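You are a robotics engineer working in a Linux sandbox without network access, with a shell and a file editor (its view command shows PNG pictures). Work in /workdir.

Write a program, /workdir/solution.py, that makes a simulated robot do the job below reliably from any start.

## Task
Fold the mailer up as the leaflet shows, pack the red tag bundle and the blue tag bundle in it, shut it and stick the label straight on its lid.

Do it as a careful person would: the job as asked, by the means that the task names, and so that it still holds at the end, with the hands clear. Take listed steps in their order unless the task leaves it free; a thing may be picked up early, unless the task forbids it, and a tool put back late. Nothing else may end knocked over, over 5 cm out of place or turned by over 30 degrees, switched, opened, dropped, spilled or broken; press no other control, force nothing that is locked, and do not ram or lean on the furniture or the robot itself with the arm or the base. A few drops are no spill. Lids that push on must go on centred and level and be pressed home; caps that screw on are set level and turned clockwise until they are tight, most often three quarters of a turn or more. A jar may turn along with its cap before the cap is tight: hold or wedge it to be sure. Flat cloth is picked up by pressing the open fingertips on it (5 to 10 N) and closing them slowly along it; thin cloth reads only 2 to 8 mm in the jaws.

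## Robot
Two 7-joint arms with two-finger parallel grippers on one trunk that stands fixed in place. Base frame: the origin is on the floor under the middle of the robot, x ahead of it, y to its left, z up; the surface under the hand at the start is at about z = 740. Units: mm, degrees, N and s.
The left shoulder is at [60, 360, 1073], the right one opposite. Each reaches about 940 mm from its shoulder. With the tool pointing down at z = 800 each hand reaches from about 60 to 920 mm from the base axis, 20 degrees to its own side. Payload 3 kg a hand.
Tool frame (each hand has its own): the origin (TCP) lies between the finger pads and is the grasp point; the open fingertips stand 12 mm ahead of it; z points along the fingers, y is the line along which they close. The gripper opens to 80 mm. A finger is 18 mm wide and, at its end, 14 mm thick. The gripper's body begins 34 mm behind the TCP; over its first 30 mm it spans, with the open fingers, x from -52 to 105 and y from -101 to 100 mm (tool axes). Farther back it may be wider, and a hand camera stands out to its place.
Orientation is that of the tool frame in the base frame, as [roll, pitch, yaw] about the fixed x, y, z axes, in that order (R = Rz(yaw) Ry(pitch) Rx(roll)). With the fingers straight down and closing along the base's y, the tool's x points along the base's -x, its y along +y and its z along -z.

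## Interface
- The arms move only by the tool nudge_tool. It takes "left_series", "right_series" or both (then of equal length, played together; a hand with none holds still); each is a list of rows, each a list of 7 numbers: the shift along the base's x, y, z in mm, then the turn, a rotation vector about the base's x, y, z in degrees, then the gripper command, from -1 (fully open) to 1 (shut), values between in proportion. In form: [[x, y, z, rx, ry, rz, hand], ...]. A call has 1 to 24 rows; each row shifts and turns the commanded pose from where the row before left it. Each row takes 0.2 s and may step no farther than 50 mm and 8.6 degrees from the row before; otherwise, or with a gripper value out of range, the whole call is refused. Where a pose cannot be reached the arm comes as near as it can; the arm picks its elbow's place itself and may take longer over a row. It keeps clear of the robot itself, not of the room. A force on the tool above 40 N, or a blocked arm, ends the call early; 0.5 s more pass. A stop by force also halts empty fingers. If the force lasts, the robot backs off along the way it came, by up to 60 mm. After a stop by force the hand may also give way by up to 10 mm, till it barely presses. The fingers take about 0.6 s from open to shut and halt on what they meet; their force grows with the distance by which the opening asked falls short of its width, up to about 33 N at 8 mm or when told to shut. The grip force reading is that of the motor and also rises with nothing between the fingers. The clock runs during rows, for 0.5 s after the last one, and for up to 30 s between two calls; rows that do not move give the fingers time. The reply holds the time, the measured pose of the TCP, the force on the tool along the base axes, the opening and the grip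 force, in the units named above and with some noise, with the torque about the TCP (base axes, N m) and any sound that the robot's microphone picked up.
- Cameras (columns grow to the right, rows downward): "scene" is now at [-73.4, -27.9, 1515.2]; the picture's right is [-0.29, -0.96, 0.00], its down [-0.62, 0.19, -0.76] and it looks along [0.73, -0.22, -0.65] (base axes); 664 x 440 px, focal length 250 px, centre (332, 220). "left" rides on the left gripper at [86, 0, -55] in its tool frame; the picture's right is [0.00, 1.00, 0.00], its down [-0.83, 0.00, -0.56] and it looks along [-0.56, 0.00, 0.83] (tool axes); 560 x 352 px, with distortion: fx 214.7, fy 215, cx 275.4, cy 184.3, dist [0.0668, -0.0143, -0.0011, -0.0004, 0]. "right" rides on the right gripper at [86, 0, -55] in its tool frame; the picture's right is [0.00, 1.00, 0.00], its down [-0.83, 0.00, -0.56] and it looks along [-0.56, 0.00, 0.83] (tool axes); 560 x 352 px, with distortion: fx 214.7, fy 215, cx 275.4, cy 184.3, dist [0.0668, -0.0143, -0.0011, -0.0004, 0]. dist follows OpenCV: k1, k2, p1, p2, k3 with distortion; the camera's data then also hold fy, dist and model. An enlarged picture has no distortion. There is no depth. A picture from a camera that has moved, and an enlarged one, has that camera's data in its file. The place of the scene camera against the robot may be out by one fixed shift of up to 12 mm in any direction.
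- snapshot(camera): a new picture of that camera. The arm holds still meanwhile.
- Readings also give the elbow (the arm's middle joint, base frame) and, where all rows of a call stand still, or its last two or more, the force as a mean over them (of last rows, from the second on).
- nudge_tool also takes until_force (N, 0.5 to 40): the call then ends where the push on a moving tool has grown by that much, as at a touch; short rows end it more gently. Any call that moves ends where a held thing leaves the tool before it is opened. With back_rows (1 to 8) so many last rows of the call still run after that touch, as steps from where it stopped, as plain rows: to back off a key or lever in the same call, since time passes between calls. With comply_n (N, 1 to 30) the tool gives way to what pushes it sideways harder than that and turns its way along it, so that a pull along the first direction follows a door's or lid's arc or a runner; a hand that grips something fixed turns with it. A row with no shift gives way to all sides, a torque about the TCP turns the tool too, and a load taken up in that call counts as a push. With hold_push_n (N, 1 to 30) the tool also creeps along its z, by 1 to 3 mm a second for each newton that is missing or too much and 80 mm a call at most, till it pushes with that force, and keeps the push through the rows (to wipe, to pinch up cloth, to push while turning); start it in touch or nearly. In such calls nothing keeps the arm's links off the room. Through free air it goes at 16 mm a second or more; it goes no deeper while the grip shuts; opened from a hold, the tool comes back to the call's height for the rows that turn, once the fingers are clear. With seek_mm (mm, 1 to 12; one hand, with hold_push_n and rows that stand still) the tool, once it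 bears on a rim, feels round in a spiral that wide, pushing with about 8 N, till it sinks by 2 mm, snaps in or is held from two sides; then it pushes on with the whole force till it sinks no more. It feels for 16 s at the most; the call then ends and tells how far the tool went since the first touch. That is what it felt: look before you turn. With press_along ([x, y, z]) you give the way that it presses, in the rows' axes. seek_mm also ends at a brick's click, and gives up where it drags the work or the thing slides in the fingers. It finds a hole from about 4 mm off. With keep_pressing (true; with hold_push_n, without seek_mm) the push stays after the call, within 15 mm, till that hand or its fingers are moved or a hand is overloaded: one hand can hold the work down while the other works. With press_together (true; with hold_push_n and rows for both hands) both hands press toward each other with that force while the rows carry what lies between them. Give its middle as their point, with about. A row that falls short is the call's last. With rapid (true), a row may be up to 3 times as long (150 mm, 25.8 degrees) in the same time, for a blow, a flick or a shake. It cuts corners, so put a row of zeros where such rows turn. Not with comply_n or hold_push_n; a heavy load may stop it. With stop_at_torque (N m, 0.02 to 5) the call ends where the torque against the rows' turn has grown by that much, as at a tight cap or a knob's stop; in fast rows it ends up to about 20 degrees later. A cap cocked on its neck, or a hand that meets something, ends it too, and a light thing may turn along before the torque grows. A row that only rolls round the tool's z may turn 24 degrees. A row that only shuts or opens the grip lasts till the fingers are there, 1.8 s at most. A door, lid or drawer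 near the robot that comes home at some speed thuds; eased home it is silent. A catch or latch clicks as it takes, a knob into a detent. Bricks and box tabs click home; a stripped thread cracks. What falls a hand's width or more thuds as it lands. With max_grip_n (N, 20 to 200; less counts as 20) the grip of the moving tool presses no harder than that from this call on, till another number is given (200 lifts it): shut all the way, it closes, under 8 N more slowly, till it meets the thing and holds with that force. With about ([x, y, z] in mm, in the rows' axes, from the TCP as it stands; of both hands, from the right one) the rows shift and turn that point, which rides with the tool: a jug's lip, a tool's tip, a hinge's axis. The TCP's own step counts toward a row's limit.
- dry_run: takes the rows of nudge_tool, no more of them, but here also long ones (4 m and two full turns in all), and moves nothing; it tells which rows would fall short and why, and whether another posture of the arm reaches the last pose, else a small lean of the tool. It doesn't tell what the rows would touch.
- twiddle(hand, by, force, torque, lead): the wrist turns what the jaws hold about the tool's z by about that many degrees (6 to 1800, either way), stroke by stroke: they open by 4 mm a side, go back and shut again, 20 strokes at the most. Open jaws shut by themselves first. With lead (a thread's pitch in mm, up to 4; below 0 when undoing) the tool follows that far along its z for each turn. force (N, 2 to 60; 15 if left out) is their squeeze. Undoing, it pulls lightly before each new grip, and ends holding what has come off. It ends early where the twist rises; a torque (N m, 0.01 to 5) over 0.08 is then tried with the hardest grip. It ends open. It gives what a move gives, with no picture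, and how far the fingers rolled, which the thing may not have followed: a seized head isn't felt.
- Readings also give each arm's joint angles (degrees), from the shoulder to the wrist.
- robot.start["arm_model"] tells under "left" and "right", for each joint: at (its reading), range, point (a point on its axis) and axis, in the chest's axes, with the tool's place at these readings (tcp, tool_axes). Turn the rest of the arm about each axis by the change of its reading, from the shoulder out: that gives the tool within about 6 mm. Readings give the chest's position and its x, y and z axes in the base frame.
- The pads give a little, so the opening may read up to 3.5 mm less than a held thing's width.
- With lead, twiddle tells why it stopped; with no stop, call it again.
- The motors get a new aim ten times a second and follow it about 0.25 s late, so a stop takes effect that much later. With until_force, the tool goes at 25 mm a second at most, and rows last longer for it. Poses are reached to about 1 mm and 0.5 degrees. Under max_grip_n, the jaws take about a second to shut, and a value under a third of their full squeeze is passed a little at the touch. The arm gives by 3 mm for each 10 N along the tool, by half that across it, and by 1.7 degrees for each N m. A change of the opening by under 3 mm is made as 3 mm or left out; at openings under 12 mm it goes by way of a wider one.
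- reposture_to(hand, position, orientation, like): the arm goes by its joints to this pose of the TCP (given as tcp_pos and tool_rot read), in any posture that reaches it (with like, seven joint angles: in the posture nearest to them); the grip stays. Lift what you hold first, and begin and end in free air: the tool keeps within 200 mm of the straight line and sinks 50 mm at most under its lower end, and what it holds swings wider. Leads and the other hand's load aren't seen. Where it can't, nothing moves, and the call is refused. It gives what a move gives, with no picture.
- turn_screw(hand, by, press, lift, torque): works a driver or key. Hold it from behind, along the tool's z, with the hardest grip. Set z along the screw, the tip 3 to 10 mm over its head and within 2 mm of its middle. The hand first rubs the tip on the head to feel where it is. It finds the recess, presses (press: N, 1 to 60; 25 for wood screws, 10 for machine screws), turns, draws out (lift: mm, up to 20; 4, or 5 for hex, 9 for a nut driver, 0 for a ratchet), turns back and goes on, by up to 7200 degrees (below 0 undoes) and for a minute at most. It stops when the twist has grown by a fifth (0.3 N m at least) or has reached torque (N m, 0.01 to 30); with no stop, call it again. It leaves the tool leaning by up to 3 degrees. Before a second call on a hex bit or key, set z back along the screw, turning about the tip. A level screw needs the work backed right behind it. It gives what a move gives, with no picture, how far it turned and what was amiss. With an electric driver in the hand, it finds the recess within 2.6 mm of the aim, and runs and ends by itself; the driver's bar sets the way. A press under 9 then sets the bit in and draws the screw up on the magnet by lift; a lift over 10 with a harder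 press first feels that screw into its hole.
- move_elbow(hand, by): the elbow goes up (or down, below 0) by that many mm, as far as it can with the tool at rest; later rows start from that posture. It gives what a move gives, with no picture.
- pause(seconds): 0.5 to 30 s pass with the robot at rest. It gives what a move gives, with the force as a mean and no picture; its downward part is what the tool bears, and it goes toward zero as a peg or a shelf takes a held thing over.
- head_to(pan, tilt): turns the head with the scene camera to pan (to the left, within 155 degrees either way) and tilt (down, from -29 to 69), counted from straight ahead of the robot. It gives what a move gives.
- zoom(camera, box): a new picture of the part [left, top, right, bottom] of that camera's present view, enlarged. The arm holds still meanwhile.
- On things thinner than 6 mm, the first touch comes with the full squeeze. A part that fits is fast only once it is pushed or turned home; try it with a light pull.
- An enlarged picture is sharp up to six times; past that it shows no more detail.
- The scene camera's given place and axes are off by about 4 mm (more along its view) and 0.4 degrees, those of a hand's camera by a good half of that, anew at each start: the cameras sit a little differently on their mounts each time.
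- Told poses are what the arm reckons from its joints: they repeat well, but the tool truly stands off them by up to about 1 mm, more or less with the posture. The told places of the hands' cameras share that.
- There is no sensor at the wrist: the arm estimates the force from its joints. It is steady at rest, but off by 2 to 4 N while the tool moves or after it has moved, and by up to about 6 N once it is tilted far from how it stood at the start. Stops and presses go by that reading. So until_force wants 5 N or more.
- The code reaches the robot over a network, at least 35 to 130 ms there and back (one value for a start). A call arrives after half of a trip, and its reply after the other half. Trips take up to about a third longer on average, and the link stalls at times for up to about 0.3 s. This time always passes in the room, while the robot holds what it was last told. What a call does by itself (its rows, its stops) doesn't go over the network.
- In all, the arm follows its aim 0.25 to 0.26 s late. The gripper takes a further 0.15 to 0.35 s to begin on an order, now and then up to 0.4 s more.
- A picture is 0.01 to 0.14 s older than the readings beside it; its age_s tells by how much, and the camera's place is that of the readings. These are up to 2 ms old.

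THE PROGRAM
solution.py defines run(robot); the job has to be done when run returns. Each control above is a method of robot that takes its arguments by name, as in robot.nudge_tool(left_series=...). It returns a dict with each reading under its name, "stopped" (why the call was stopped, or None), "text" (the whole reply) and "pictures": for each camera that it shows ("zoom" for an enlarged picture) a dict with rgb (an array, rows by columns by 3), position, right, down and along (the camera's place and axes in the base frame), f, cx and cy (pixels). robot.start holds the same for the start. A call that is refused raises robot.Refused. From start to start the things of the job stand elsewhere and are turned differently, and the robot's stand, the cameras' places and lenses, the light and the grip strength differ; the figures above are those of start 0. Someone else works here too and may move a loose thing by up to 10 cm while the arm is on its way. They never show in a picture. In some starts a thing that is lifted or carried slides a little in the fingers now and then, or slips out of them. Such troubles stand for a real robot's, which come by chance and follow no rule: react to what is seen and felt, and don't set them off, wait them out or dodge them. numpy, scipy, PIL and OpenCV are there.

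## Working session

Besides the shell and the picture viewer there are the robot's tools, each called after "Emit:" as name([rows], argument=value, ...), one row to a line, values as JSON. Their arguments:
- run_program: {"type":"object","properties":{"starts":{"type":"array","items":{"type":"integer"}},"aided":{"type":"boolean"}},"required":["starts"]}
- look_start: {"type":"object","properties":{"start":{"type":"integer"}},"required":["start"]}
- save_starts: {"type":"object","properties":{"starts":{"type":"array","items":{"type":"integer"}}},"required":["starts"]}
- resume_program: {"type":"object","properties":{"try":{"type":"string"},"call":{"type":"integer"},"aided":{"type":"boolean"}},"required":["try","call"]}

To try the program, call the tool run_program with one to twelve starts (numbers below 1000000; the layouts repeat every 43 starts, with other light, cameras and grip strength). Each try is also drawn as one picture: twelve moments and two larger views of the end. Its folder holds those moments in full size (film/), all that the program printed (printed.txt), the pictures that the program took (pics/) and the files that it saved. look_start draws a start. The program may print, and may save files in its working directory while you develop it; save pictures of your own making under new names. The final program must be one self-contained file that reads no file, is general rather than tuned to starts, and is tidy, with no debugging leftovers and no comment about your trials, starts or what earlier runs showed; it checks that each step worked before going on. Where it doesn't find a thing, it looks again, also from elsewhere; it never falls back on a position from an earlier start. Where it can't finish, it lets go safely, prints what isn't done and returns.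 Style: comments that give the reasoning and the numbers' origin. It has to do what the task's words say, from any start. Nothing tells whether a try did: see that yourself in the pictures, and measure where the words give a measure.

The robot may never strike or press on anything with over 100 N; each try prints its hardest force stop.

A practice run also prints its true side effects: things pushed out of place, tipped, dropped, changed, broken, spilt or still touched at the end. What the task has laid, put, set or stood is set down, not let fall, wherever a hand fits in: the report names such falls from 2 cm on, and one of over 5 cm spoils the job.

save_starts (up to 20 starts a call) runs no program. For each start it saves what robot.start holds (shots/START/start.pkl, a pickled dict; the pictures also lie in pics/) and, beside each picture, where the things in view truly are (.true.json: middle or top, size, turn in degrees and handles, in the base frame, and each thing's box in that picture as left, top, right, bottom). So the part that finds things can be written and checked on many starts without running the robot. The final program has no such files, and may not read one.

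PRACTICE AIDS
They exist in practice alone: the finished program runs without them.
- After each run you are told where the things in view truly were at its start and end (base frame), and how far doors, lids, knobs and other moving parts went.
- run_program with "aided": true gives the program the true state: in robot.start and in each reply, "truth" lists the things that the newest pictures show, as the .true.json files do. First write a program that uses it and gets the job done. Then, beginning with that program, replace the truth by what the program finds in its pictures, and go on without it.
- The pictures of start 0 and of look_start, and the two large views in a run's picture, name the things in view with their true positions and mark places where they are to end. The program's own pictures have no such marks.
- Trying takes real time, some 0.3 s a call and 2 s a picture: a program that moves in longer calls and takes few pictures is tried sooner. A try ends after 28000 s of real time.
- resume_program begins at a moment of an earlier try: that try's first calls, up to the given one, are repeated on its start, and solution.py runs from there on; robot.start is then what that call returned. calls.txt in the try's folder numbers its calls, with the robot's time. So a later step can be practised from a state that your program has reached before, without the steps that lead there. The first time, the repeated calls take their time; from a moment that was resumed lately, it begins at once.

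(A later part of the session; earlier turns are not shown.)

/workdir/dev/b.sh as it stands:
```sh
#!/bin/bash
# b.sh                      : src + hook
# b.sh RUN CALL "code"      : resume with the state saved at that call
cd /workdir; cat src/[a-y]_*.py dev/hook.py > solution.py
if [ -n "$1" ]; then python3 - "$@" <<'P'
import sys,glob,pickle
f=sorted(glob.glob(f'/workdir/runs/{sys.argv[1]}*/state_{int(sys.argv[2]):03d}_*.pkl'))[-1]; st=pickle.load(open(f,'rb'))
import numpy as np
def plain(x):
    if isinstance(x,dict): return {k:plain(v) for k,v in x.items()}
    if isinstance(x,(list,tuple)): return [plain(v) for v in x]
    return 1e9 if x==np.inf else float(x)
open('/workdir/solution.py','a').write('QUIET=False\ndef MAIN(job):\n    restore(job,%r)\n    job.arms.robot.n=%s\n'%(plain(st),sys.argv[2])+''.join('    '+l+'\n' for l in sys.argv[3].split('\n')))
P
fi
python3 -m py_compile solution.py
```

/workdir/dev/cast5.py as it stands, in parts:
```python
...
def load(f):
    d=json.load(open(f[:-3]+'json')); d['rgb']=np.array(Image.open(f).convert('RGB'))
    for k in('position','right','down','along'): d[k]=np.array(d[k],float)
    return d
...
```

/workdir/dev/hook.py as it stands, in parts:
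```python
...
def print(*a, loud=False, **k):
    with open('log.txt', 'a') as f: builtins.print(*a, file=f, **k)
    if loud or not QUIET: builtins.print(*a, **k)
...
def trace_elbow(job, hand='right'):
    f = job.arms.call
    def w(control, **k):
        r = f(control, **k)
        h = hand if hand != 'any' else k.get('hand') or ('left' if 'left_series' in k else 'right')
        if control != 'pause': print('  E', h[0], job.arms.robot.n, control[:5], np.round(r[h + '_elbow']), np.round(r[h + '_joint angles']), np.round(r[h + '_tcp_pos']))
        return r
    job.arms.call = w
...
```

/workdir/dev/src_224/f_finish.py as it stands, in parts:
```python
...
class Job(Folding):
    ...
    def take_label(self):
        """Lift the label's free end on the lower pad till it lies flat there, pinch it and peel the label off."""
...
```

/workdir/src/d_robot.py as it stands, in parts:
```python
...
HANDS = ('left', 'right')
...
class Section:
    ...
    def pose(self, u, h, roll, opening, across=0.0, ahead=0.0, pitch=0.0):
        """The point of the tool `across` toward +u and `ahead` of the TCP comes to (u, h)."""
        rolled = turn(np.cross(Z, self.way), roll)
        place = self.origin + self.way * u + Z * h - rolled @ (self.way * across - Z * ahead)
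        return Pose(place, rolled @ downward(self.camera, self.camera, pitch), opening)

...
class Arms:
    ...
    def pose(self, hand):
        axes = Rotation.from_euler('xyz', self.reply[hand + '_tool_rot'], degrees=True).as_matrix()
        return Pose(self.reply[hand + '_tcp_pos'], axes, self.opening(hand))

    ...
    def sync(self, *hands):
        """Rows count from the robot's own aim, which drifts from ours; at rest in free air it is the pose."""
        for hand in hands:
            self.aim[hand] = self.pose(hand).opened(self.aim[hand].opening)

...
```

Emit:
run_program(starts=[510,512,513,514,515,516])

```text
start 510: the program ran to its end; ended at 722 s after 347 calls; force stops 0; side effects: none; picture: runs/225_start510/film.png
truly, at the start (base frame, mm): mailer middle [568.0, -24.0, 741.0], turned -107.0 degrees; red tag bundle middle [760.0, 146.0, 748.0], turned -170.0 degrees; mailer inside top [572.0, -25.0, 743.0], turned -107.0 degrees; blue tag bundle middle [622.0, 377.0, 748.0], turned -140.0 degrees; label middle [598.0, -354.0, 815.0], turned -58.0 degrees; label feeder middle [632.0, -332.0, 777.0], turned -58.0 degrees; mailer left front ear middle [523.0, 104.0, 741.0], turned to -0.0 degrees (shut 90.0, open 0.0); mailer left inner wall middle [622.0, 148.0, 741.0], turned to 0.0 degrees (shut 90.0, open 0.0); mailer left wall top middle [612.0, 118.0, 741.0], turned to 0.0 degrees (shut 90.0, open 0.0); mailer left outer wall middle [603.0, 88.0, 741.0], turned to -0.0 degrees (shut 90.0, open 0.0); mailer right back ear middle [614.0, -152.0, 741.0], turned to 0.0 degrees (shut 90.0, open 0.0); mailer right inner wall middle [515.0, -196.0, 741.0], turned to 0.0 degrees (shut 90.0, open 0.0); mailer right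 wall top middle [524.0, -166.0, 741.0], turned to 0.0 degrees (shut 90.0, open 0.0); mailer right lid wing middle [696.0, -166.0, 741.0], turned to 0.0 degrees (shut 90.0, open 0.0); mailer right outer wall middle [534.0, -136.0, 741.0], turned to -0.0 degrees (shut 90.0, open 0.0); mailer front wall middle [490.0, 0.0, 741.0], turned to 0.0 degrees (shut 90.0, open 0.0)
truly, at the end (base frame, mm): mailer middle [606.0, -56.0, 741.0], turned -110.0 degrees; red tag bundle middle [601.0, -86.0, 751.0], turned 160.0 degrees; mailer inside top [610.0, -57.0, 743.0], turned -110.0 degrees; blue tag bundle middle [621.0, -29.0, 751.0], turned 160.0 degrees; label middle [600.0, -74.0, 798.0], turned -110.0 degrees; label feeder middle [632.0, -332.0, 777.0], turned -58.0 degrees; head plate middle [640.0, 497.0, 758.0], turned 0.0 degrees; plate rest middle [640.0, 536.0, 746.0], turned -90.0 degrees; stripper plate middle [640.0, 575.0, 756.0], turned 0.0 degrees; mailer right wall top middle [578.0, -136.0, 799.0], turned to 89.8 degrees (shut 90.0, open 0.0); mailer right outer wall middle [577.0, -139.0, 770.0], turned to 89.5 degrees (shut 90.0, open 0.0); mailer right front ear middle [549.0, -125.0, 769.0], turned to 89.5 degrees (shut 90.0, open 0.0); mailer right lid wing middle [581.0, -129.0, 775.0], turned to 89.1 degrees (shut 90.0, open 0.0); mailer right inner wall middle [579.0, -132.0, 771.0], turned to 89.4 degrees (shut 90.0, open 0.0); mailer right back ear middle [606.0, -146.0, 768.0], turned to 89.5 degrees (shut 90.0, open 0.0); punch block middle [675.0, 670.0, 762.0], turned -90.0 degrees
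truly, parts that move: mailer left front ear turns from 90 (shut) to 0 (open) degrees: -0 at the start, -58.8 to 148.1 on the way, 89.5 at the end; mailer left inner wall turns from 90 (shut) to 0 (open) degrees: 0 at the start, -1.4 to 98.7 on the way, 89.2 at the end; mailer left wall top turns from 90 (shut) to 0 (open) degrees: 0 at the start, -1.7 to 99.4 on the way, 90.1 at the end; mailer left outer wall turns from 90 (shut) to 0 (open) degrees: -0 at the start, -5.4 to 90.4 on the way, 89.5 at the end; mailer right back ear turns from 90 (shut) to 0 (open) degrees: 0 at the start, -8.6 to 135.7 on the way, 89.5 at the end; mailer right inner wall turns from 90 (shut) to 0 (open) degrees: 0 at the start, -1.9 to 100.8 on the way, 89.4 at the end; mailer right wall top turns from 90 (shut) to 0 (open) degrees: 0 at the start, -2.3 to 99.2 on the way, 89.8 at the end; mailer right lid wing turns from 90 (shut) to 0 (open) degrees: 0 at the start, -1.3 to 159.2 on the way, 89.1 at the end

start 512: the program ran to its end; ended at 745 s after 354 calls; force stops 0; side effects: none; picture: runs/225_start512/film.png
truly, at the start (base frame, mm): mailer middle [521.0, -156.0, 741.0], turned -102.0 degrees; red tag bundle middle [504.0, 138.0, 748.0], turned -29.0 degrees; mailer inside top [525.0, -156.0, 743.0], turned -102.0 degrees; blue tag bundle middle [681.0, 197.0, 748.0], turned -118.0 degrees; label middle [515.0, -558.0, 815.0], turned -86.0 degrees; mailer right wall top middle [490.0, -301.0, 741.0], turned to 0.0 degrees (shut 90.0, open 0.0); mailer right inner wall middle [483.0, -332.0, 741.0], turned to 0.0 degrees (shut 90.0, open 0.0); mailer right outer wall middle [496.0, -270.0, 741.0], turned to -0.0 degrees (shut 90.0, open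 0.0); mailer right back ear middle [577.0, -279.0, 741.0], turned to 0.0 degrees (shut 90.0, open 0.0); mailer right front ear middle [419.0, -245.0, 741.0], turned to -0.0 degrees (shut 90.0, open 0.0); mailer left inner wall middle [559.0, 20.0, 741.0], turned to 0.0 degrees (shut 90.0, open 0.0); mailer left wall top middle [552.0, -10.0, 741.0], turned to 0.0 degrees (shut 90.0, open 0.0); mailer right lid wing middle [661.0, -286.0, 741.0], turned to 0.0 degrees (shut 90.0, open 0.0); mailer back wall middle [602.0, -173.0, 741.0], turned to -0.0 degrees (shut 90.0, open 0.0); mailer left outer wall middle [545.0, -41.0, 741.0], turned to -0.0 degrees (shut 90.0, open 0.0); mailer front wall middle [440.0, -138.0, 741.0], turned to 0.0 degrees (shut 90.0, open 0.0)
truly, at the end (base frame, mm): mailer middle [579.0, -40.0, 741.0], turned -102.0 degrees; red tag bundle middle [577.0, -72.0, 751.0], turned -13.0 degrees; mailer inside top [583.0, -41.0, 743.0], turned -102.0 degrees; blue tag bundle middle [591.0, -12.0, 751.0], turned -12.0 degrees; label middle [576.0, -60.0, 798.0], turned -102.0 degrees; hole punch middle [485.0, 520.0, 770.0], turned -90.0 degrees; hole punch middle [530.0, 520.0, 770.0], turned -90.0 degrees; hole punch middle [575.0, 520.0, 770.0], turned -90.0 degrees; stop pin middle [620.0, 520.0, 788.0], turned -90.0 degrees; stripper plate middle [540.0, 425.0, 756.0], turned 0.0 degrees; punch block middle [575.0, 520.0, 762.0], turned -90.0 degrees; plate rest middle [540.0, 386.0, 746.0], turned -90.0 degrees; head plate middle [540.0, 347.0, 758.0], turned 0.0 degrees; stop pin middle [665.0, 520.0, 788.0], turned -90.0 degrees; label feeder middle [555.0, -555.0, 777.0], turned -86.0 degrees; mailer right wall top middle [562.0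, -124.0, 799.0], turned to 89.3 degrees (shut 90.0, open 0.0)
truly, parts that move: mailer right wall top turns from 90 (shut) to 0 (open) degrees: 0 at the start, -2 to 97.6 on the way, 89.3 at the end; mailer right inner wall turns from 90 (shut) to 0 (open) degrees: 0 at the start, -1.6 to 101.6 on the way, 89.9 at the end; mailer right outer wall turns from 90 (shut) to 0 (open) degrees: -0 at the start, -4.9 to 90.4 on the way, 89.5 at the end; mailer right back ear turns from 90 (shut) to 0 (open) degrees: 0 at the start, -7.3 to 132.9 on the way, 89.5 at the end; mailer right front ear turns from 90 (shut) to 0 (open) degrees: -0 at the start, -59.7 to 147.4 on the way, 89.5 at the end; mailer left inner wall turns from 90 (shut) to 0 (open) degrees: 0 at the start, -2.2 to 98.8 on the way, 89.1 at the end; mailer left wall top turns from 90 (shut) to 0 (open) degrees: 0 at the start, -2.6 to 99.4 on the way, 90.2 at the end; mailer right lid wing turns from 90 (shut) to 0 (open) degrees: 0 at the start, -1.3 to 157.9 on the way, 88.9 at the end

start 513: the program ran to its end; ended at 790 s after 369 calls; force stops 6, the hardest at 40 N; side effects: none; picture: runs/225_start513/film.png
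truly, at the start (base frame, mm): mailer middle [467.0, -119.0, 741.0], turned -80.0 degrees; red tag bundle middle [501.0, 184.0, 748.0], turned -70.0 degrees; mailer inside top [471.0, -118.0, 743.0], turned -80.0 degrees; blue tag bundle middle [618.0, 142.0, 748.0], turned 135.0 degrees; label middle [606.0, -386.0, 815.0], turned -109.0 degrees; mailer left back ear middle [527.0, 3.0, 741.0], turned to 0.0 degrees (shut 90.0, open 0.0); mailer left lid wing middle [611.0, 7.0, 741.0], turned to 0.0 degrees (shut 90.0, open 0.0); mailer left inner wall middle [435.0, 58.0, 741.0], turned to 0.0 degrees (shut 90.0, open 0.0); mailer right wall top middle [493.0, -265.0, 741.0], turned to 0.0 degrees (shut 90.0, open 0.0); mailer right outer wall middle [488.0, -234.0, 741.0], turned to -0.0 degrees (shut 90.0, open 0.0); mailer right inner wall middle [499.0, -296.0, 741.0], turned to 0.0 degrees (shut 90.0, open 0.0); mailer left wall top middle [440.0, 28.0, 741.0], turned to 0.0 degrees (shut 90.0, open 0.0); mailer right front ear middle [406.0, -240.0, 741.0], turned to -0.0 degrees (shut 90.0, open 0.0); mailer left outer wall middle [446.0, -4.0, 741.0], turned to -0.0 degrees (shut 90.0, open 0.0); mailer right back ear middle [566.0, -211.0, 741.0], turned to 0.0 degrees (shut 90.0, open 0.0); mailer front wall middle [386.0, -133.0, 741.0], turned to 0.0 degrees (shut 90.0, open 0.0)
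truly, at the end (base frame, mm): mailer middle [494.0, -33.0, 741.0], turned -104.0 degrees; red tag bundle middle [492.0, -63.0, 751.0], turned -15.0 degrees; mailer inside top [498.0, -34.0, 743.0], turned -104.0 degrees; blue tag bundle middle [506.0, -4.0, 751.0], turned 166.0 degrees; label middle [488.0, -50.0, 798.0], turned -103.0 degrees; hole punch middle [525.0, 570.0, 770.0], turned -90.0 degrees; stripper plate middle [490.0, 475.0, 756.0], turned 0.0 degrees; stop pin middle [570.0, 570.0, 788.0], turned -90.0 degrees; head plate middle [490.0, 397.0, 758.0], turned 0.0 degrees; plate rest middle [490.0, 436.0, 746.0], turned -90.0 degrees; punch block middle [525.0, 570.0, 762.0], turned -90.0 degrees; stop pin middle [615.0, 570.0, 788.0], turned -90.0 degrees; label feeder middle [645.0, -400.0, 777.0], turned -109.0 degrees; mailer right wall top middle [474.0, -116.0, 799.0], turned to 90.2 degrees (shut 90.0, open 0.0); mailer right outer wall middle [473.0, -119.0, 770.0], turned to 89.5 degrees (shut 90.0, open 0.0); mailer right back ear middle [503.0, -123.0, 768.0], turned to 89.5 degrees (shut 90.0, open 0.0)
truly, parts that move: mailer left back ear turns from 90 (shut) to 0 (open) degrees: 0 at the start, -1.2 to 127.4 on the way, 89.5 at the end; mailer left lid wing turns from 90 (shut) to 0 (open) degrees: 0 at the start, -1 to 158.5 on the way, 89 at the end; mailer left inner wall turns from 90 (shut) to 0 (open) degrees: 0 at the start, -2.8 to 108.5 on the way, 88.7 at the end; mailer right wall top turns from 90 (shut) to 0 (open) degrees: 0 at the start, -2.8 to 97.3 on the way, 90.2 at the end; mailer right outer wall turns from 90 (shut) to 0 (open) degrees: -0 at the start, -6.1 to 90.4 on the way, 89.5 at the end; mailer right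 inner wall turns from 90 (shut) to 0 (open) degrees: 0 at the start, -2.4 to 111.8 on the way, 89 at the end; mailer left wall top turns from 90 (shut) to 0 (open) degrees: 0 at the start, -3.3 to 99.4 on the way, 90.6 at the end; mailer right front ear turns from 90 (shut) to 0 (open) degrees: -0 at the start, -68.2 to 150.9 on the way, 89.5 at the end

start 514: the program ran to its end; ended at 793 s after 389 calls; force stops 1, the hardest at 40 N; side effects: none; picture: runs/225_start514/film.png
truly, at the start (base frame, mm): mailer middle [588.0, -147.0, 741.0], turned 139.0 degrees; red tag bundle middle [427.0, 151.0, 748.0], turned -23.0 degrees; mailer inside top [586.0, -150.0, 743.0], turned 139.0 degrees; blue tag bundle middle [625.0, 184.0, 748.0], turned -13.0 degrees; label middle [595.0, -362.0, 815.0], turned -110.0 degrees; label feeder middle [633.0, -376.0, 777.0], turned -110.0 degrees; mailer tuck flap middle [430.0, -329.0, 741.0], turned to -0.0 degrees (shut 90.0, open 0.0); mailer left lid wing middle [554.0, -335.0, 741.0], turned to 0.0 degrees (shut 90.0, open 0.0); mailer lid middle [481.0, -271.0, 741.0], turned to -0.0 degrees (shut 90.0, open 0.0); mailer right front ear middle [560.0, -15.0, 741.0], turned to -0.0 degrees (shut 90.0, open 0.0); mailer back wall middle [534.0, -210.0, 741.0], turned to -0.0 degrees (shut 90.0, open 0.0); mailer left back ear middle [617.0, -280.0, 741.0], turned to 0.0 degrees (shut 90.0, open 0.0); mailer right lid wing middle [407.0, -207.0, 741.0], turned to 0.0 degrees (shut 90.0, open 0.0); mailer right inner wall middle [452.0, -29.0, 741.0], turned to 0.0 degrees (shut 90.0, open 0.0); mailer right wall top middle [476.0, -49.0, 741.0], turned to 0.0 degrees (shut 90.0, open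 0.0); mailer right outer wall middle [500.0, -70.0, 741.0], turned to -0.0 degrees (shut 90.0, open 0.0)
truly, at the end (base frame, mm): mailer middle [600.0, -62.0, 741.0], turned -110.0 degrees; red tag bundle middle [594.0, -92.0, 751.0], turned -20.0 degrees; mailer inside top [603.0, -64.0, 743.0], turned -110.0 degrees; blue tag bundle middle [615.0, -36.0, 751.0], turned -20.0 degrees; label middle [592.0, -79.0, 798.0], turned -109.0 degrees; head plate middle [540.0, 497.0, 758.0], turned 0.0 degrees; plate rest middle [540.0, 536.0, 746.0], turned -90.0 degrees; stripper plate middle [540.0, 575.0, 756.0], turned 0.0 degrees; label feeder middle [633.0, -376.0, 777.0], turned -110.0 degrees; hole punch middle [485.0, 670.0, 770.0], turned -90.0 degrees; mailer right wall top middle [571.0, -142.0, 799.0], turned to 90.1 degrees (shut 90.0, open 0.0); stop pin middle [620.0, 670.0, 788.0], turned -90.0 degrees; punch block middle [575.0, 670.0, 762.0], turned -90.0 degrees; mailer right outer wall middle [570.0, -145.0, 770.0], turned to 89.5 degrees (shut 90.0, open 0.0); mailer right lid wing middle [574.0, -135.0, 775.0], turned to 88.9 degrees (shut 90.0, open 0.0); mailer right inner wall middle [572.0, -139.0, 771.0], turned to 89.2 degrees (shut 90.0, open 0.0)
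truly, parts that move: mailer tuck flap turns from 90 (shut) to 0 (open) degrees: -0 at the start, -16.6 to 122.7 on the way, 88 at the end; mailer left lid wing turns from 90 (shut) to 0 (open) degrees: 0 at the start, -1.3 to 161 on the way, 90.1 at the end; mailer lid turns from 90 (shut) to 0 (open) degrees: -0 at the start, -46.5 to 91.5 on the way, 91.5 at the end; mailer right front ear turns from 90 (shut) to 0 (open) degrees: -0 at the start, -73.2 to 143.1 on the way, 89.5 at the end; mailer back wall turns from 90 (shut) to 0 (open) degrees: -0 at the start, -0 to 91.3 on the way, 91 at the end; mailer left back ear turns from 90 (shut) to 0 (open) degrees: 0 at the start, -1.1 to 132 on the way, 89.5 at the end; mailer right lid wing turns from 90 (shut) to 0 (open) degrees: 0 at the start, -1.4 to 156.1 on the way, 88.9 at the end; mailer right inner wall turns from 90 (shut) to 0 (open) degrees: 0 at the start, -1.1 to 99.9 on the way, 89.2 at the end

start 515: the program ran to its end; ended at 677 s after 324 calls; force stops 1, the hardest at 40 N; side effects: none; picture: runs/225_start515/film.png
truly, at the start (base frame, mm): mailer middle [466.0, -177.0, 741.0], turned -30.0 degrees; red tag bundle middle [552.0, 198.0, 748.0], turned -15.0 degrees; mailer inside top [468.0, -173.0, 743.0], turned -30.0 degrees; blue tag bundle middle [406.0, 190.0, 748.0], turned -63.0 degrees; label middle [420.0, -399.0, 815.0], turned -106.0 degrees; label feeder middle [459.0, -410.0, 777.0], turned -106.0 degrees; mailer right front ear middle [519.0, -301.0, 741.0], turned to -0.0 degrees (shut 90.0, open 0.0); mailer right outer wall middle [567.0, -236.0, 741.0], turned to -0.0 degrees (shut 90.0, open 0.0); mailer right wall top middle [595.0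, -252.0, 741.0], turned to 0.0 degrees (shut 90.0, open 0.0); mailer right inner wall middle [622.0, -268.0, 741.0], turned to 0.0 degrees (shut 90.0, open 0.0); mailer front wall middle [425.0, -247.0, 741.0], turned to 0.0 degrees (shut 90.0, open 0.0); mailer tuck flap middle [588.0, 31.0, 741.0], turned to -0.0 degrees (shut 90.0, open 0.0); mailer right back ear middle [601.0, -161.0, 741.0], turned to 0.0 degrees (shut 90.0, open 0.0); mailer left lid wing middle [465.0, 14.0, 741.0], turned to 0.0 degrees (shut 90.0, open 0.0); mailer lid middle [549.0, -36.0, 741.0], turned to -0.0 degrees (shut 90.0, open 0.0); mailer back wall middle [508.0, -105.0, 741.0], turned to -0.0 degrees (shut 90.0, open 0.0)
truly, at the end (base frame, mm): mailer middle [563.0, -55.0, 741.0], turned -108.0 degrees; red tag bundle middle [558.0, -86.0, 751.0], turned -18.0 degrees; mailer inside top [567.0, -56.0, 743.0], turned -108.0 degrees; blue tag bundle middle [576.0, -30.0, 751.0], turned -16.0 degrees; label middle [420.0, -399.0, 815.0], turned -106.0 degrees; label feeder middle [459.0, -410.0, 777.0], turned -106.0 degrees; mailer right wall top middle [536.0, -135.0, 799.0], turned to 88.0 degrees (shut 90.0, open 0.0); head plate middle [540.0, 497.0, 758.0], turned 0.0 degrees; mailer right outer wall middle [535.0, -139.0, 770.0], turned to 89.5 degrees (shut 90.0, open 0.0); mailer right front ear middle [507.0, -126.0, 769.0], turned to 89.5 degrees (shut 90.0, open 0.0); mailer right lid wing middle [539.0, -128.0, 776.0], turned to 88.9 degrees (shut 90.0, open 0.0); mailer right inner wall middle [537.0, -132.0, 771.0], turned to 91.2 degrees (shut 90.0, open 0.0); mailer right back ear middle [565.0, -145.0, 768.0], turned to 89.5 degrees (shut 90.0, open 0.0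); stripper plate middle [540.0, 575.0, 756.0], turned 0.0 degrees; plate rest middle [540.0, 536.0, 746.0], turned -90.0 degrees; stop pin middle [620.0, 670.0, 788.0], turned -90.0 degrees
truly, parts that move: mailer right front ear turns from 90 (shut) to 0 (open) degrees: -0 at the start, -72.8 to 142.5 on the way, 89.5 at the end; mailer right outer wall turns from 90 (shut) to 0 (open) degrees: -0 at the start, -4.5 to 90.4 on the way, 89.5 at the end; mailer right wall top turns from 90 (shut) to 0 (open) degrees: 0 at the start, -1.7 to 98.1 on the way, 88 at the end; mailer right inner wall turns from 90 (shut) to 0 (open) degrees: 0 at the start, -1.3 to 111.3 on the way, 91.2 at the end; mailer front wall turns from 90 (shut) to 0 (open) degrees: 0 at the start, 0 to 161.2 on the way, 89.4 at the end; mailer tuck flap turns from 90 (shut) to 0 (open) degrees: -0 at the start, -15.8 to 118.7 on the way, 88.1 at the end; mailer right back ear turns from 90 (shut) to 0 (open) degrees: 0 at the start, -7.9 to 131.5 on the way, 89.5 at the end; mailer left lid wing turns from 90 (shut) to 0 (open) degrees: 0 at the start, -1.3 to 161.9 on the way, 89.1 at the end
Stopped: the right arm stopped: stopped (right hand): the arm was blocked (forearm on something outside); the commanded pose is now the measured one. Not done: the label.

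start 516: the program ran to its end; ended at 768 s after 373 calls; force stops 3, the hardest at 40 N; side effects: none; picture: runs/225_start516/film.png
truly, at the start (base frame, mm): mailer middle [629.0, 4.0, 741.0], turned -129.0 degrees; red tag bundle middle [679.0, 325.0, 748.0], turned 60.0 degrees; mailer inside top [632.0, 1.0, 743.0], turned -129.0 degrees; blue tag bundle middle [569.0, 293.0, 748.0], turned 33.0 degrees; label middle [594.0, -340.0, 815.0], turned -71.0 degrees; label feeder middle [632.0, -327.0, 777.0], turned -71.0 degrees; mailer right lid wing middle [696.0, -176.0, 741.0], turned to 0.0 degrees (shut 90.0, open 0.0); mailer right back ear middle [624.0, -132.0, 741.0], turned to 0.0 degrees (shut 90.0, open 0.0); mailer right inner wall middle [516.0, -137.0, 741.0], turned to 0.0 degrees (shut 90.0, open 0.0); mailer right wall top middle [536.0, -112.0, 741.0], turned to 0.0 degrees (shut 90.0, open 0.0); mailer right outer wall middle [556.0, -88.0, 741.0], turned to -0.0 degrees (shut 90.0, open 0.0); mailer lid middle [757.0, -99.0, 741.0], turned to -0.0 degrees (shut 90.0, open 0.0); mailer tuck flap middle [817.0, -147.0, 741.0], turned to -0.0 degrees (shut 90.0, open 0.0); mailer back wall middle [694.0, -48.0, 741.0], turned to -0.0 degrees (shut 90.0, open 0.0); mailer left front ear middle [634.0, 139.0, 741.0], turned to -0.0 degrees (shut 90.0, open 0.0); mailer front wall middle [565.0, 55.0, 741.0], turned to 0.0 degrees (shut 90.0, open 0.0)
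truly, at the end (base frame, mm): mailer middle [609.0, -56.0, 741.0], turned -110.0 degrees; red tag bundle middle [602.0, -86.0, 751.0], turned 158.0 degrees; mailer inside top [613.0, -58.0, 743.0], turned -110.0 degrees; blue tag bundle middle [624.0, -29.0, 751.0], turned -19.0 degrees; label middle [601.0, -76.0, 798.0], turned -110.0 degrees; head plate middle [590.0, 497.0, 758.0], turned 0.0 degrees; label feeder middle [632.0, -327.0, 777.0], turned -71.0 degrees; plate rest middle [590.0, 536.0, 746.0], turned -90.0 degrees; stripper plate middle [590.0, 575.0, 756.0], turned 0.0 degrees; mailer right wall top middle [580.0, -136.0, 799.0], turned to 89.8 degrees (shut 90.0, open 0.0); mailer right outer wall middle [579.0, -139.0, 770.0], turned to 89.5 degrees (shut 90.0, open 0.0); mailer right front ear middle [551.0, -126.0, 769.0], turned to 89.5 degrees (shut 90.0, open 0.0); mailer right lid wing middle [583.0, -129.0, 775.0], turned to 88.9 degrees (shut 90.0, open 0.0); mailer right inner wall middle [581.0, -133.0, 771.0], turned to 89.5 degrees (shut 90.0, open 0.0); punch block middle [625.0, 670.0, 762.0], turned -90.0 degrees; mailer right back ear middle [608.0, -146.0, 768.0], turned to 89.5 degrees (shut 90.0, open 0.0)
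truly, parts that move: mailer right lid wing turns from 90 (shut) to 0 (open) degrees: 0 at the start, -1.4 to 158.1 on the way, 88.9 at the end; mailer right back ear turns from 90 (shut) to 0 (open) degrees: 0 at the start, -8 to 135.8 on the way, 89.5 at the end; mailer right inner wall turns from 90 (shut) to 0 (open) degrees: 0 at the start, -1.6 to 107.9 on the way, 89.5 at the end; mailer right wall top turns from 90 (shut) to 0 (open) degrees: 0 at the start, -2 to 98.3 on the way, 89.8 at the end; mailer right outer wall turns from 90 (shut) to 0 (open) degrees: -0 at the start, -4.7 to 90.4 on the way, 89.5 at the end; mailer lid turns from 90 (shut) to 0 (open) degrees: -0 at the start, -46.8 to 91.5 on the way, 91.5 at the end; mailer tuck flap turns from 90 (shut) to 0 (open) degrees: -0 at the start, -15.4 to 117.6 on the way, 88 at the end; mailer back wall turns from 90 (shut) to 0 (open) degrees: -0 at the start, -0 to 91.3 on the way, 91 at the end
```

```bash
cd /workdir; tail -22 runs/225_start515/calls.txt; ls runs/225_start515/film; ls -d runs/*start{42,85,128,171,214,257,300} 2>/dev/null; cat dev/sw.py | head -40
```

```text
302 629.0 s nudge_tool
303 630.9 s reposture_to
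304 635.2 s nudge_tool
305 636.9 s nudge_tool
306 640.6 s nudge_tool
307 642.6 s nudge_tool
308 646.5 s nudge_tool
309 647.3 s nudge_tool
310 649.7 s nudge_tool
311 651.1 s nudge_tool
312 654.3 s reposture_to
313 656.1 s nudge_tool
314 656.2 s snapshot
315 658.5 s reposture_to
316 661.8 s nudge_tool
317 661.9 s snapshot
318 665.6 s reposture_to
319 669.0 s reposture_to
320 671.3 s nudge_tool
321 673.6 s nudge_tool
322 675.2 s move_elbow
323 676.6 s nudge_tool
00_0s.png
01_24s.png
02_58s.png
03_85s.png
04_111s.png
05_156s.png
06_202s.png
07_288s.png
08_359s.png
09_451s.png
10_626s.png
11_677s.png
runs/156_start42
runs/162_start42
import sys,pickle,glob
exec(open('/workdir/dev/fake.py').read())
exec(''.join(open(f).read() for f in sorted(glob.glob('/workdir/src/[a-y]_*.py'))))
np.set_printoptions(precision=1, suppress=True, linewidth=160)
def path(h,q0,pose,like,show=True):
    A=ARM[h]; like=np.array(like,float); q,e=A.ik(like,pose.place,pose.axes,pull=like,n=300); q0=np.array(q0,float)
    p0=A.fk(q0)[0]; d=pose.place-p0; off=sink=0
    for t in np.linspace(0,1,21):
        p=A.fk(q0+(q-q0)*t)[0]; s=np.clip((p-p0)@d/(d@d+1e-9),0,1)
        off=max(off,np.linalg.norm(p-p0-d*s)); sink=max(sink,min(p0[2],pose.place[2])-p[2])
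    if show: print('goal q',q.round(),'e %.1f off %.0f sink %.0f'%(e,off,sink))
    return q,off,sink
```

View /workdir/runs/225_start515/film.png

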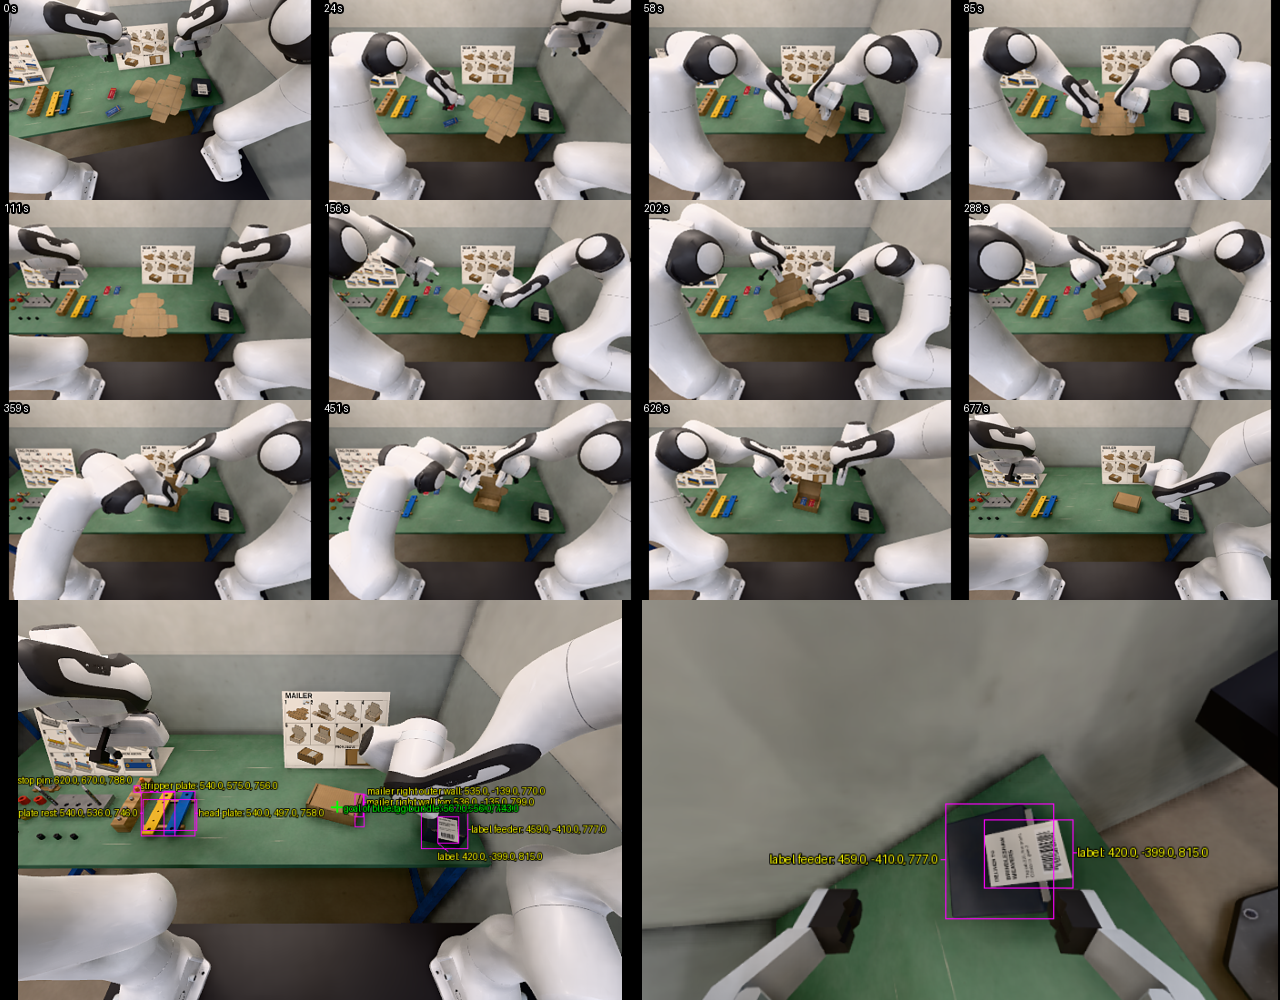

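```bash
cd /workdir; cat dev/fake.py | head -50; python3 - <<'P'
import pickle,glob,os
s=pickle.load(open(sorted(glob.glob('/workdir/runs/219_start313/state_*_shut.pkl'))[-1],'rb'))
s['box']=(563.,-55.,-108.); s['label']=(420.,-399.,-106.); s['edge']=385.; s['leaflet']=800.
s['mounts']={k:[0.]*6 for k in s['mounts']}
pickle.dump(s,open('/workdir/runs/225_start515/state_314_fake.pkl','wb'))
P
cat > /tmp/t.txt <<'E'
arms = job.arms; arms.sync(*HANDS); trace_elbow(job)
f = arms.roomy_posture
def rp(hand, pose):
    q = f(hand, pose); print('  like', np.round(q), np.round(pose.place)); return q
arms.roomy_posture = rp
job.take_label()
E
dev/b.sh 225_start515 314 "$(cat /tmp/t.txt)"
```

```text
"""Kinematic stand-in for the robot and clearance models, for offline design."""
import sys; sys.path.insert(0,'/workdir/dev')
from util import start
import numpy as np, math
from scipy.spatial.transform import Rotation as Rot
exec(open('/workdir/dev/kin.py').read())
ST=start(9); ARM={h:Arm(ST['arm_model'][h]) for h in('left','right')}
def spheres(h,q,w):
    p,R,P,A=ARM[h].fk(q); x,y,z=R.T; out=[]
    def seg(a,b,r,name):
        n=max(2,int(np.linalg.norm(b-a)/22)+1)
        out.extend((*(a+(b-a)*t),r,name) for t in np.linspace(0,1,n))
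    seg(P[1]-[0,0,333],P[1],75,0); seg(P[1],P[2],68,1); seg(P[3]-A[3]*55,P[3]+A[3]*55,60,2); seg(P[4]-A[4]*384*np.sign(A[4]@(P[4]-P[3])),P[4],62,3)
    seg(P[4]-A[5]*50,P[4]+A[5]*50,52,4); seg(p-z*245,p-z*135,52,5)
    seg(p-z*68-y*72,p-z*68+y*72,38,6); seg(p-z*66-x*25,p-z*66+x*88,27,7)
    for s in(1,-1): seg(p+z*3+s*y*(w/2+7),p-z*30+s*y*(w/2+12),11,8)
    return np.array(out)
PART='base upper elbow fore wrist flange hand cam finger'.split()
def gap(ql,wl,qr,wr):
    a,b=spheres('left',ql,wl),spheres('right',qr,wr)
    d=np.linalg.norm(a[:,None,:3]-b[None,:,:3],axis=2)-a[:,3,None]-b[None,:,3]; i,j=np.unravel_index(d.argmin(),d.shape)
    return d.min(),PART[int(a[i,4])]+'/'+PART[int(b[j,4])]
def margin(h,q):
    lim=ARM[h].lim; m=np.minimum(q-lim[:,0],lim[:,1]-q); m=np.r_[m,abs(q[5])+5]; return m.min(),m.argmin()+1
import os; VERB=os.environ.get('V')
class Refused(Exception): pass
class Fake:
    Refused=Refused
    def __init__(s,q=None):
        s.q={h:np.array(q[h] if q else ST[h+'_joint angles'],float) for h in ARM}; s.w={h:80. for h in ARM}; s.reset()
        s.start=dict(s.reply(),arm_model=ST['arm_model'],pictures={})
    def reset(s): s.log=dict(gap=(999,''),left=(999,0),right=(999,0),err=0,low=999,wall=999)
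    def watch(s):
        L=s.log; L['gap']=min(L['gap'],gap(s.q['left'],s.w['left'],s.q['right'],s.w['right']))
        for h in ARM:
            L[h]=min(L[h],margin(h,s.q[h])); c=spheres(h,s.q[h],s.w[h]); L['wall']=min(L['wall'],(c[:,1]-c[:,3]).min()+570); c=c[(c[:,4]>0)&(c[:,4]<6)]; L['low']=min(L['low'],(c[:,2]-c[:,3]).min()-740)
    def report(s,tag):
        L=s.log; print('%-10s gap %4.0f %-13s L %3.0f@%d R %3.0f@%d low %3.0f wall %3.0f e%.0f'%(tag,*L['gap'],*L['left'],*L['right'],L['low'],L['wall'],L['err']),*[str(s.q[h].round().astype(int).tolist()).replace(' ','') for h in ARM if VERB]) if VERB or L['gap'][0]<60 or min(L['left'][0],L['right'][0])<20 or L['wall']<20 or L['err']>1 or L['low']<15 else 0; s.reset()
    def reply(s):
        r=dict(stopped=None,text='time_s',truth=[])
        for h in ARM:
            p,R,P,_=ARM[h].fk(s.q[h]); r.update({h+'_tcp_pos':p,h+'_tool_rot':Rot.from_matrix(R).as_euler('xyz',degrees=True),h+'_wrist_force':np.zeros(3),h+'_torque':np.zeros(3),h+'_gripper_width':max(s.w[h],2.8),h+'_gripper_force':0,h+'_joint angles':s.q[h].copy(),h+'_elbow':P[3]})
        return r
    def nudge_tool(s,left_series=None,right_series=None,**kw):
        rows={h:v for h,v in(('left',left_series),('right',right_series)) if v}; cur={h:ARM[h].fk(s.q[h])[:2] for h in rows}
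        for k in range(len(next(iter(rows.values())))):
            for h,v in rows.items():
                r=np.array(v[k]); cur[h]=(cur[h][0]+r[:3],Rot.from_rotvec(np.radians(r[3:6])).as_matrix()@cur[h][1]); s.w[h]=40*(1-r[6])
                if abs(r[:6]).max()>0: s.q[h],e=ARM[h].ik(s.q[h],*cur[h]); s.log['err']=max(s.log['err'],e)
            s.watch()
```

Emit:
resume_program(try="runs/225_start515", call=314, aided=true)

```text
start 515: the program ran to its end; ended at 693 s after 14 calls; force stops 2, the hardest at 40 N; side effects: order label is still touched; picture: runs/226_start515/film.png
truly, at the start (base frame, mm): mailer middle [466.0, -177.0, 741.0], turned -30.0 degrees; red tag bundle middle [552.0, 198.0, 748.0], turned -15.0 degrees; mailer inside top [468.0, -173.0, 743.0], turned -30.0 degrees; blue tag bundle middle [406.0, 190.0, 748.0], turned -63.0 degrees; label middle [420.0, -399.0, 815.0], turned -106.0 degrees; label feeder middle [459.0, -410.0, 777.0], turned -106.0 degrees; mailer right front ear middle [519.0, -301.0, 741.0], turned to -0.0 degrees (shut 90.0, open 0.0); mailer right outer wall middle [567.0, -236.0, 741.0], turned to -0.0 degrees (shut 90.0, open 0.0); mailer right wall top middle [595.0, -252.0, 741.0], turned to 0.0 degrees (shut 90.0, open 0.0); mailer right inner wall middle [622.0, -268.0, 741.0], turned to 0.0 degrees (shut 90.0, open 0.0); mailer front wall middle [425.0, -247.0, 741.0], turned to 0.0 degrees (shut 90.0, open 0.0); mailer tuck flap middle [588.0, 31.0, 741.0], turned to -0.0 degrees (shut 90.0, open 0.0); mailer right back ear middle [601.0, -161.0, 741.0], turned to 0.0 degrees (shut 90.0, open 0.0); mailer left lid wing middle [465.0, 14.0, 741.0], turned to 0.0 degrees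 (shut 90.0, open 0.0); mailer lid middle [549.0, -36.0, 741.0], turned to -0.0 degrees (shut 90.0, open 0.0); mailer back wall middle [508.0, -105.0, 741.0], turned to -0.0 degrees (shut 90.0, open 0.0)
truly, at the end (base frame, mm): mailer middle [579.0, -60.0, 741.0], turned -108.0 degrees; red tag bundle middle [573.0, -92.0, 751.0], turned -19.0 degrees; mailer inside top [583.0, -61.0, 743.0], turned -108.0 degrees; blue tag bundle middle [592.0, -35.0, 751.0], turned -17.0 degrees; label middle [414.0, -397.0, 868.0], turned -106.0 degrees; label feeder middle [459.0, -410.0, 777.0], turned -106.0 degrees; head plate middle [540.0, 497.0, 758.0], turned 0.0 degrees; plate rest middle [540.0, 536.0, 746.0], turned -90.0 degrees; stripper plate middle [540.0, 575.0, 756.0], turned 0.0 degrees; mailer right wall top middle [553.0, -141.0, 799.0], turned to 88.3 degrees (shut 90.0, open 0.0); mailer right front ear middle [524.0, -131.0, 769.0], turned to 89.5 degrees (shut 90.0, open 0.0); mailer right outer wall middle [552.0, -144.0, 770.0], turned to 89.5 degrees (shut 90.0, open 0.0); mailer right inner wall middle [554.0, -137.0, 771.0], turned to 91.0 degrees (shut 90.0, open 0.0); mailer right lid wing middle [557.0, -134.0, 776.0], turned to 88.9 degrees (shut 90.0, open 0.0); mailer right back ear middle [582.0, -150.0, 768.0], turned to 89.5 degrees (shut 90.0, open 0.0); stop pin middle [620.0, 670.0, 788.0], turned -90.0 degrees
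truly, parts that move: mailer right front ear turns from 90 (shut) to 0 (open) degrees: -0 at the start, -72.8 to 142.5 on the way, 89.5 at the end; mailer right outer wall turns from 90 (shut) to 0 (open) degrees: -0 at the start, -4.5 to 90.4 on the way, 89.5 at the end; mailer right wall top turns from 90 (shut) to 0 (open) degrees: 0 at the start, -1.7 to 98.1 on the way, 88.3 at the end; mailer right inner wall turns from 90 (shut) to 0 (open) degrees: 0 at the start, -1.3 to 111.3 on the way, 91 at the end; mailer front wall turns from 90 (shut) to 0 (open) degrees: 0 at the start, 0 to 161.2 on the way, 89.5 at the end; mailer tuck flap turns from 90 (shut) to 0 (open) degrees: -0 at the start, -15.8 to 115 on the way, 88.4 at the end; mailer right back ear turns from 90 (shut) to 0 (open) degrees: 0 at the start, -7.9 to 131.5 on the way, 89.5 at the end; mailer left lid wing turns from 90 (shut) to 0 (open) degrees: 0 at the start, -1.3 to 161.9 on the way, 89.1 at the end
  E r 315 repos [  24. -355. 1398.] [ -3. -21.   2. 147.   1.  54.  -2.] [ 470. -370. 1030.]
  E r 316 nudge [  39. -364. 1399.] [  7. -18.  -1. 160. -23.  42. -67.] [ 420. -354.  940.]
  E r 318 repos [  24. -356. 1398.] [ -3. -21.   1. 147.   1.  54.  -2.] [ 470. -370. 1030.]
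  318 find_label 4.0,-0.6,0.3
  like [  7.   0.  10. 162. -70.  57.  17.] [ 382. -384.  859.]
  E r 319 repos [ 114. -337. 1394.] [  5.  -4.  12. 163. -67.  57.  13.] [ 382. -383.  879.]
  E r 321 nudge [ 184. -334. 1374.] [  4.   8.  12. 159. -76.  56.  24.] [ 382. -384.  824.]
  E r 322 nudge [ 167. -340. 1381.] [  3.   5.  10. 156. -74.  56.  16.] [ 419. -395.  855.]
  E r 323 nudge [ 168. -338. 1381.] [  3.   5.  11. 157. -74.  56.  18.] [ 410. -391.  850.]
  E r 324 nudge [ 168. -337. 1380.] [  4.   5.  11. 158. -74.  56.  19.] [ 399. -388.  844.]
  E r 325 nudge [ 169. -336. 1380.] [  4.   5.  11. 159. -74.  56.  20.] [ 394. -387.  840.]
  E r 326 nudge [ 129. -340. 1392.] [  4.  -2.  11. 159. -69.  57.  12.] [ 409. -392.  881.]
  E r 327 nudge [  89. -341. 1398.] [  5.  -9.  12. 162. -65.  58.   7.] [ 396. -388.  906.]
328 take_label q [  5.  -9.  12. 162. -65.  58.   7.]
```

```bash
cd /workdir; cp runs/225_start515/state_314_fake.pkl runs/225_start515/state_319_fake.pkl; cat > /tmp/t.txt <<'E'
r = job.arms.reply
print(r['text'][:900], loud=True)
E
dev/b.sh 225_start515 319 "$(cat /tmp/t.txt)"; ls runs/225_start515/pics | tail -4
```

```text
361_right.json
361_right.png
365_right.json
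365_right.png
```

Emit:
resume_program(try="runs/225_start515", call=319, aided=true)

```text
start 515: the program ran to its end; ended at 670 s after 0 calls; force stops 0; side effects: none; picture: runs/227_start515/film.png
truly, at the start (base frame, mm): mailer middle [466.0, -177.0, 741.0], turned -30.0 degrees; red tag bundle middle [552.0, 198.0, 748.0], turned -15.0 degrees; mailer inside top [468.0, -173.0, 743.0], turned -30.0 degrees; blue tag bundle middle [406.0, 190.0, 748.0], turned -63.0 degrees; label middle [420.0, -399.0, 815.0], turned -106.0 degrees; label feeder middle [459.0, -410.0, 777.0], turned -106.0 degrees; mailer right front ear middle [519.0, -301.0, 741.0], turned to -0.0 degrees (shut 90.0, open 0.0); mailer right outer wall middle [567.0, -236.0, 741.0], turned to -0.0 degrees (shut 90.0, open 0.0); mailer right wall top middle [595.0, -252.0, 741.0], turned to 0.0 degrees (shut 90.0, open 0.0); mailer right inner wall middle [622.0, -268.0, 741.0], turned to 0.0 degrees (shut 90.0, open 0.0); mailer front wall middle [425.0, -247.0, 741.0], turned to 0.0 degrees (shut 90.0, open 0.0); mailer tuck flap middle [588.0, 31.0, 741.0], turned to -0.0 degrees (shut 90.0, open 0.0); mailer right back ear middle [601.0, -161.0, 741.0], turned to 0.0 degrees (shut 90.0, open 0.0); mailer left lid wing middle [465.0, 14.0, 741.0], turned to 0.0 degrees (shut 90.0, open 0.0); mailer lid middle [549.0, -36.0, 741.0], turned to -0.0 degrees (shut 90.0, open 0.0); mailer back wall middle [508.0, -105.0, 741.0], turned to -0.0 degrees (shut 90.0, open 0.0)
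truly, at the end (base frame, mm): label middle [420.0, -399.0, 815.0], turned -106.0 degrees; label feeder middle [459.0, -410.0, 777.0], turned -106.0 degrees; head plate middle [540.0, 497.0, 758.0], turned 0.0 degrees; mailer right wall top middle [553.0, -141.0, 799.0], turned to 88.3 degrees (shut 90.0, open 0.0); plate rest middle [540.0, 536.0, 746.0], turned -90.0 degrees; stripper plate middle [540.0, 575.0, 756.0], turned 0.0 degrees; mailer right outer wall middle [552.0, -144.0, 770.0], turned to 89.5 degrees (shut 90.0, open 0.0); hole punch middle [485.0, 670.0, 770.0], turned -90.0 degrees; hole punch middle [530.0, 670.0, 770.0], turned -90.0 degrees; hole punch middle [575.0, 670.0, 770.0], turned -90.0 degrees; stop pin middle [620.0, 670.0, 788.0], turned -90.0 degrees; punch block middle [575.0, 670.0, 762.0], turned -90.0 degrees; stop pin middle [665.0, 670.0, 788.0], turned -90.0 degrees; mailer lid middle [580.0, -60.0, 797.0], turned to 91.1 degrees (shut 90.0, open 0.0); mailer front wall middle [527.0, -43.0, 770.0], turned to 89.5 degrees (shut 90.0, open 0.0)
truly, parts that move: mailer right front ear turns from 90 (shut) to 0 (open) degrees: -0 at the start, -0 to -0 on the way, -0 at the end; mailer right outer wall turns from 90 (shut) to 0 (open) degrees: -0 at the start, -0 to 89.5 on the way, 89.5 at the end; mailer right wall top turns from 90 (shut) to 0 (open) degrees: 0 at the start, 0 to 88.3 on the way, 88.3 at the end; mailer right inner wall turns from 90 (shut) to 0 (open) degrees: 0 at the start, 0 to 0 on the way, 0 at the end; mailer front wall turns from 90 (shut) to 0 (open) degrees: 0 at the start, 0 to 89.5 on the way, 89.5 at the end; mailer tuck flap turns from 90 (shut) to 0 (open) degrees: -0 at the start, -0 to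 -0 on the way, -0 at the end; mailer right back ear turns from 90 (shut) to 0 (open) degrees: 0 at the start, 0 to 0 on the way, 0 at the end; mailer left lid wing turns from 90 (shut) to 0 (open) degrees: 0 at the start, 0 to 89.1 on the way, 89.1 at the end
time_s: 670.2
left_tcp_pos: [470.1, 469.8, 1029.7]
left_tool_rot: [180.0, 0.1, 179.8]
left_wrist_force: [-0.1, 0.4, 1.7]
left_torque: [0.04, -0.06, 0.03]
left_gripper_width: 75.8
left_gripper_force: 0.0
left_joint angles: [-17.5, -18.4, 2.5, 144.9, 1.0, 53.4, -16.0]
left_elbow: [39.9, 350.1, 1399.1]
right_tcp_pos: [418.4, -374.3, 927.8]
right_tool_rot: [-135.6, -43.3, -145.7]
right_wrist_force: [-0.8, -1.5, 2.0]
right_torque: [0.0, -0.06, 0.05]
right_gripper_width: 79.7
right_gripper_force: 0.1
right_joint angles: [-70.5, 22.3, 92.6, 149.2, -67.7, 91.1, 15.4]
right_elbow: [176.1, -441.9, 1366.7]
the right forearm leant on something, up to 85 N
chest position: [0.0, 0.3, 1073.0]
chest axes: [[1.0, -0.0001, 0.0001], [0.0001, 1.0, -0.0003], [-0.0001, 0.0003, 1.0]]
head pan, tilt: [0.0, 48.1]
stops so far: 3, the hardest at 40 N
stopped (right hand): the arm was blocked (forearm on something
```

Emit:
save_starts(starts=[515])

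```text
shots/515: start.pkl, pics/000_scene.true.json, pics/000_right.true.json, pics/000_left.true.json
```

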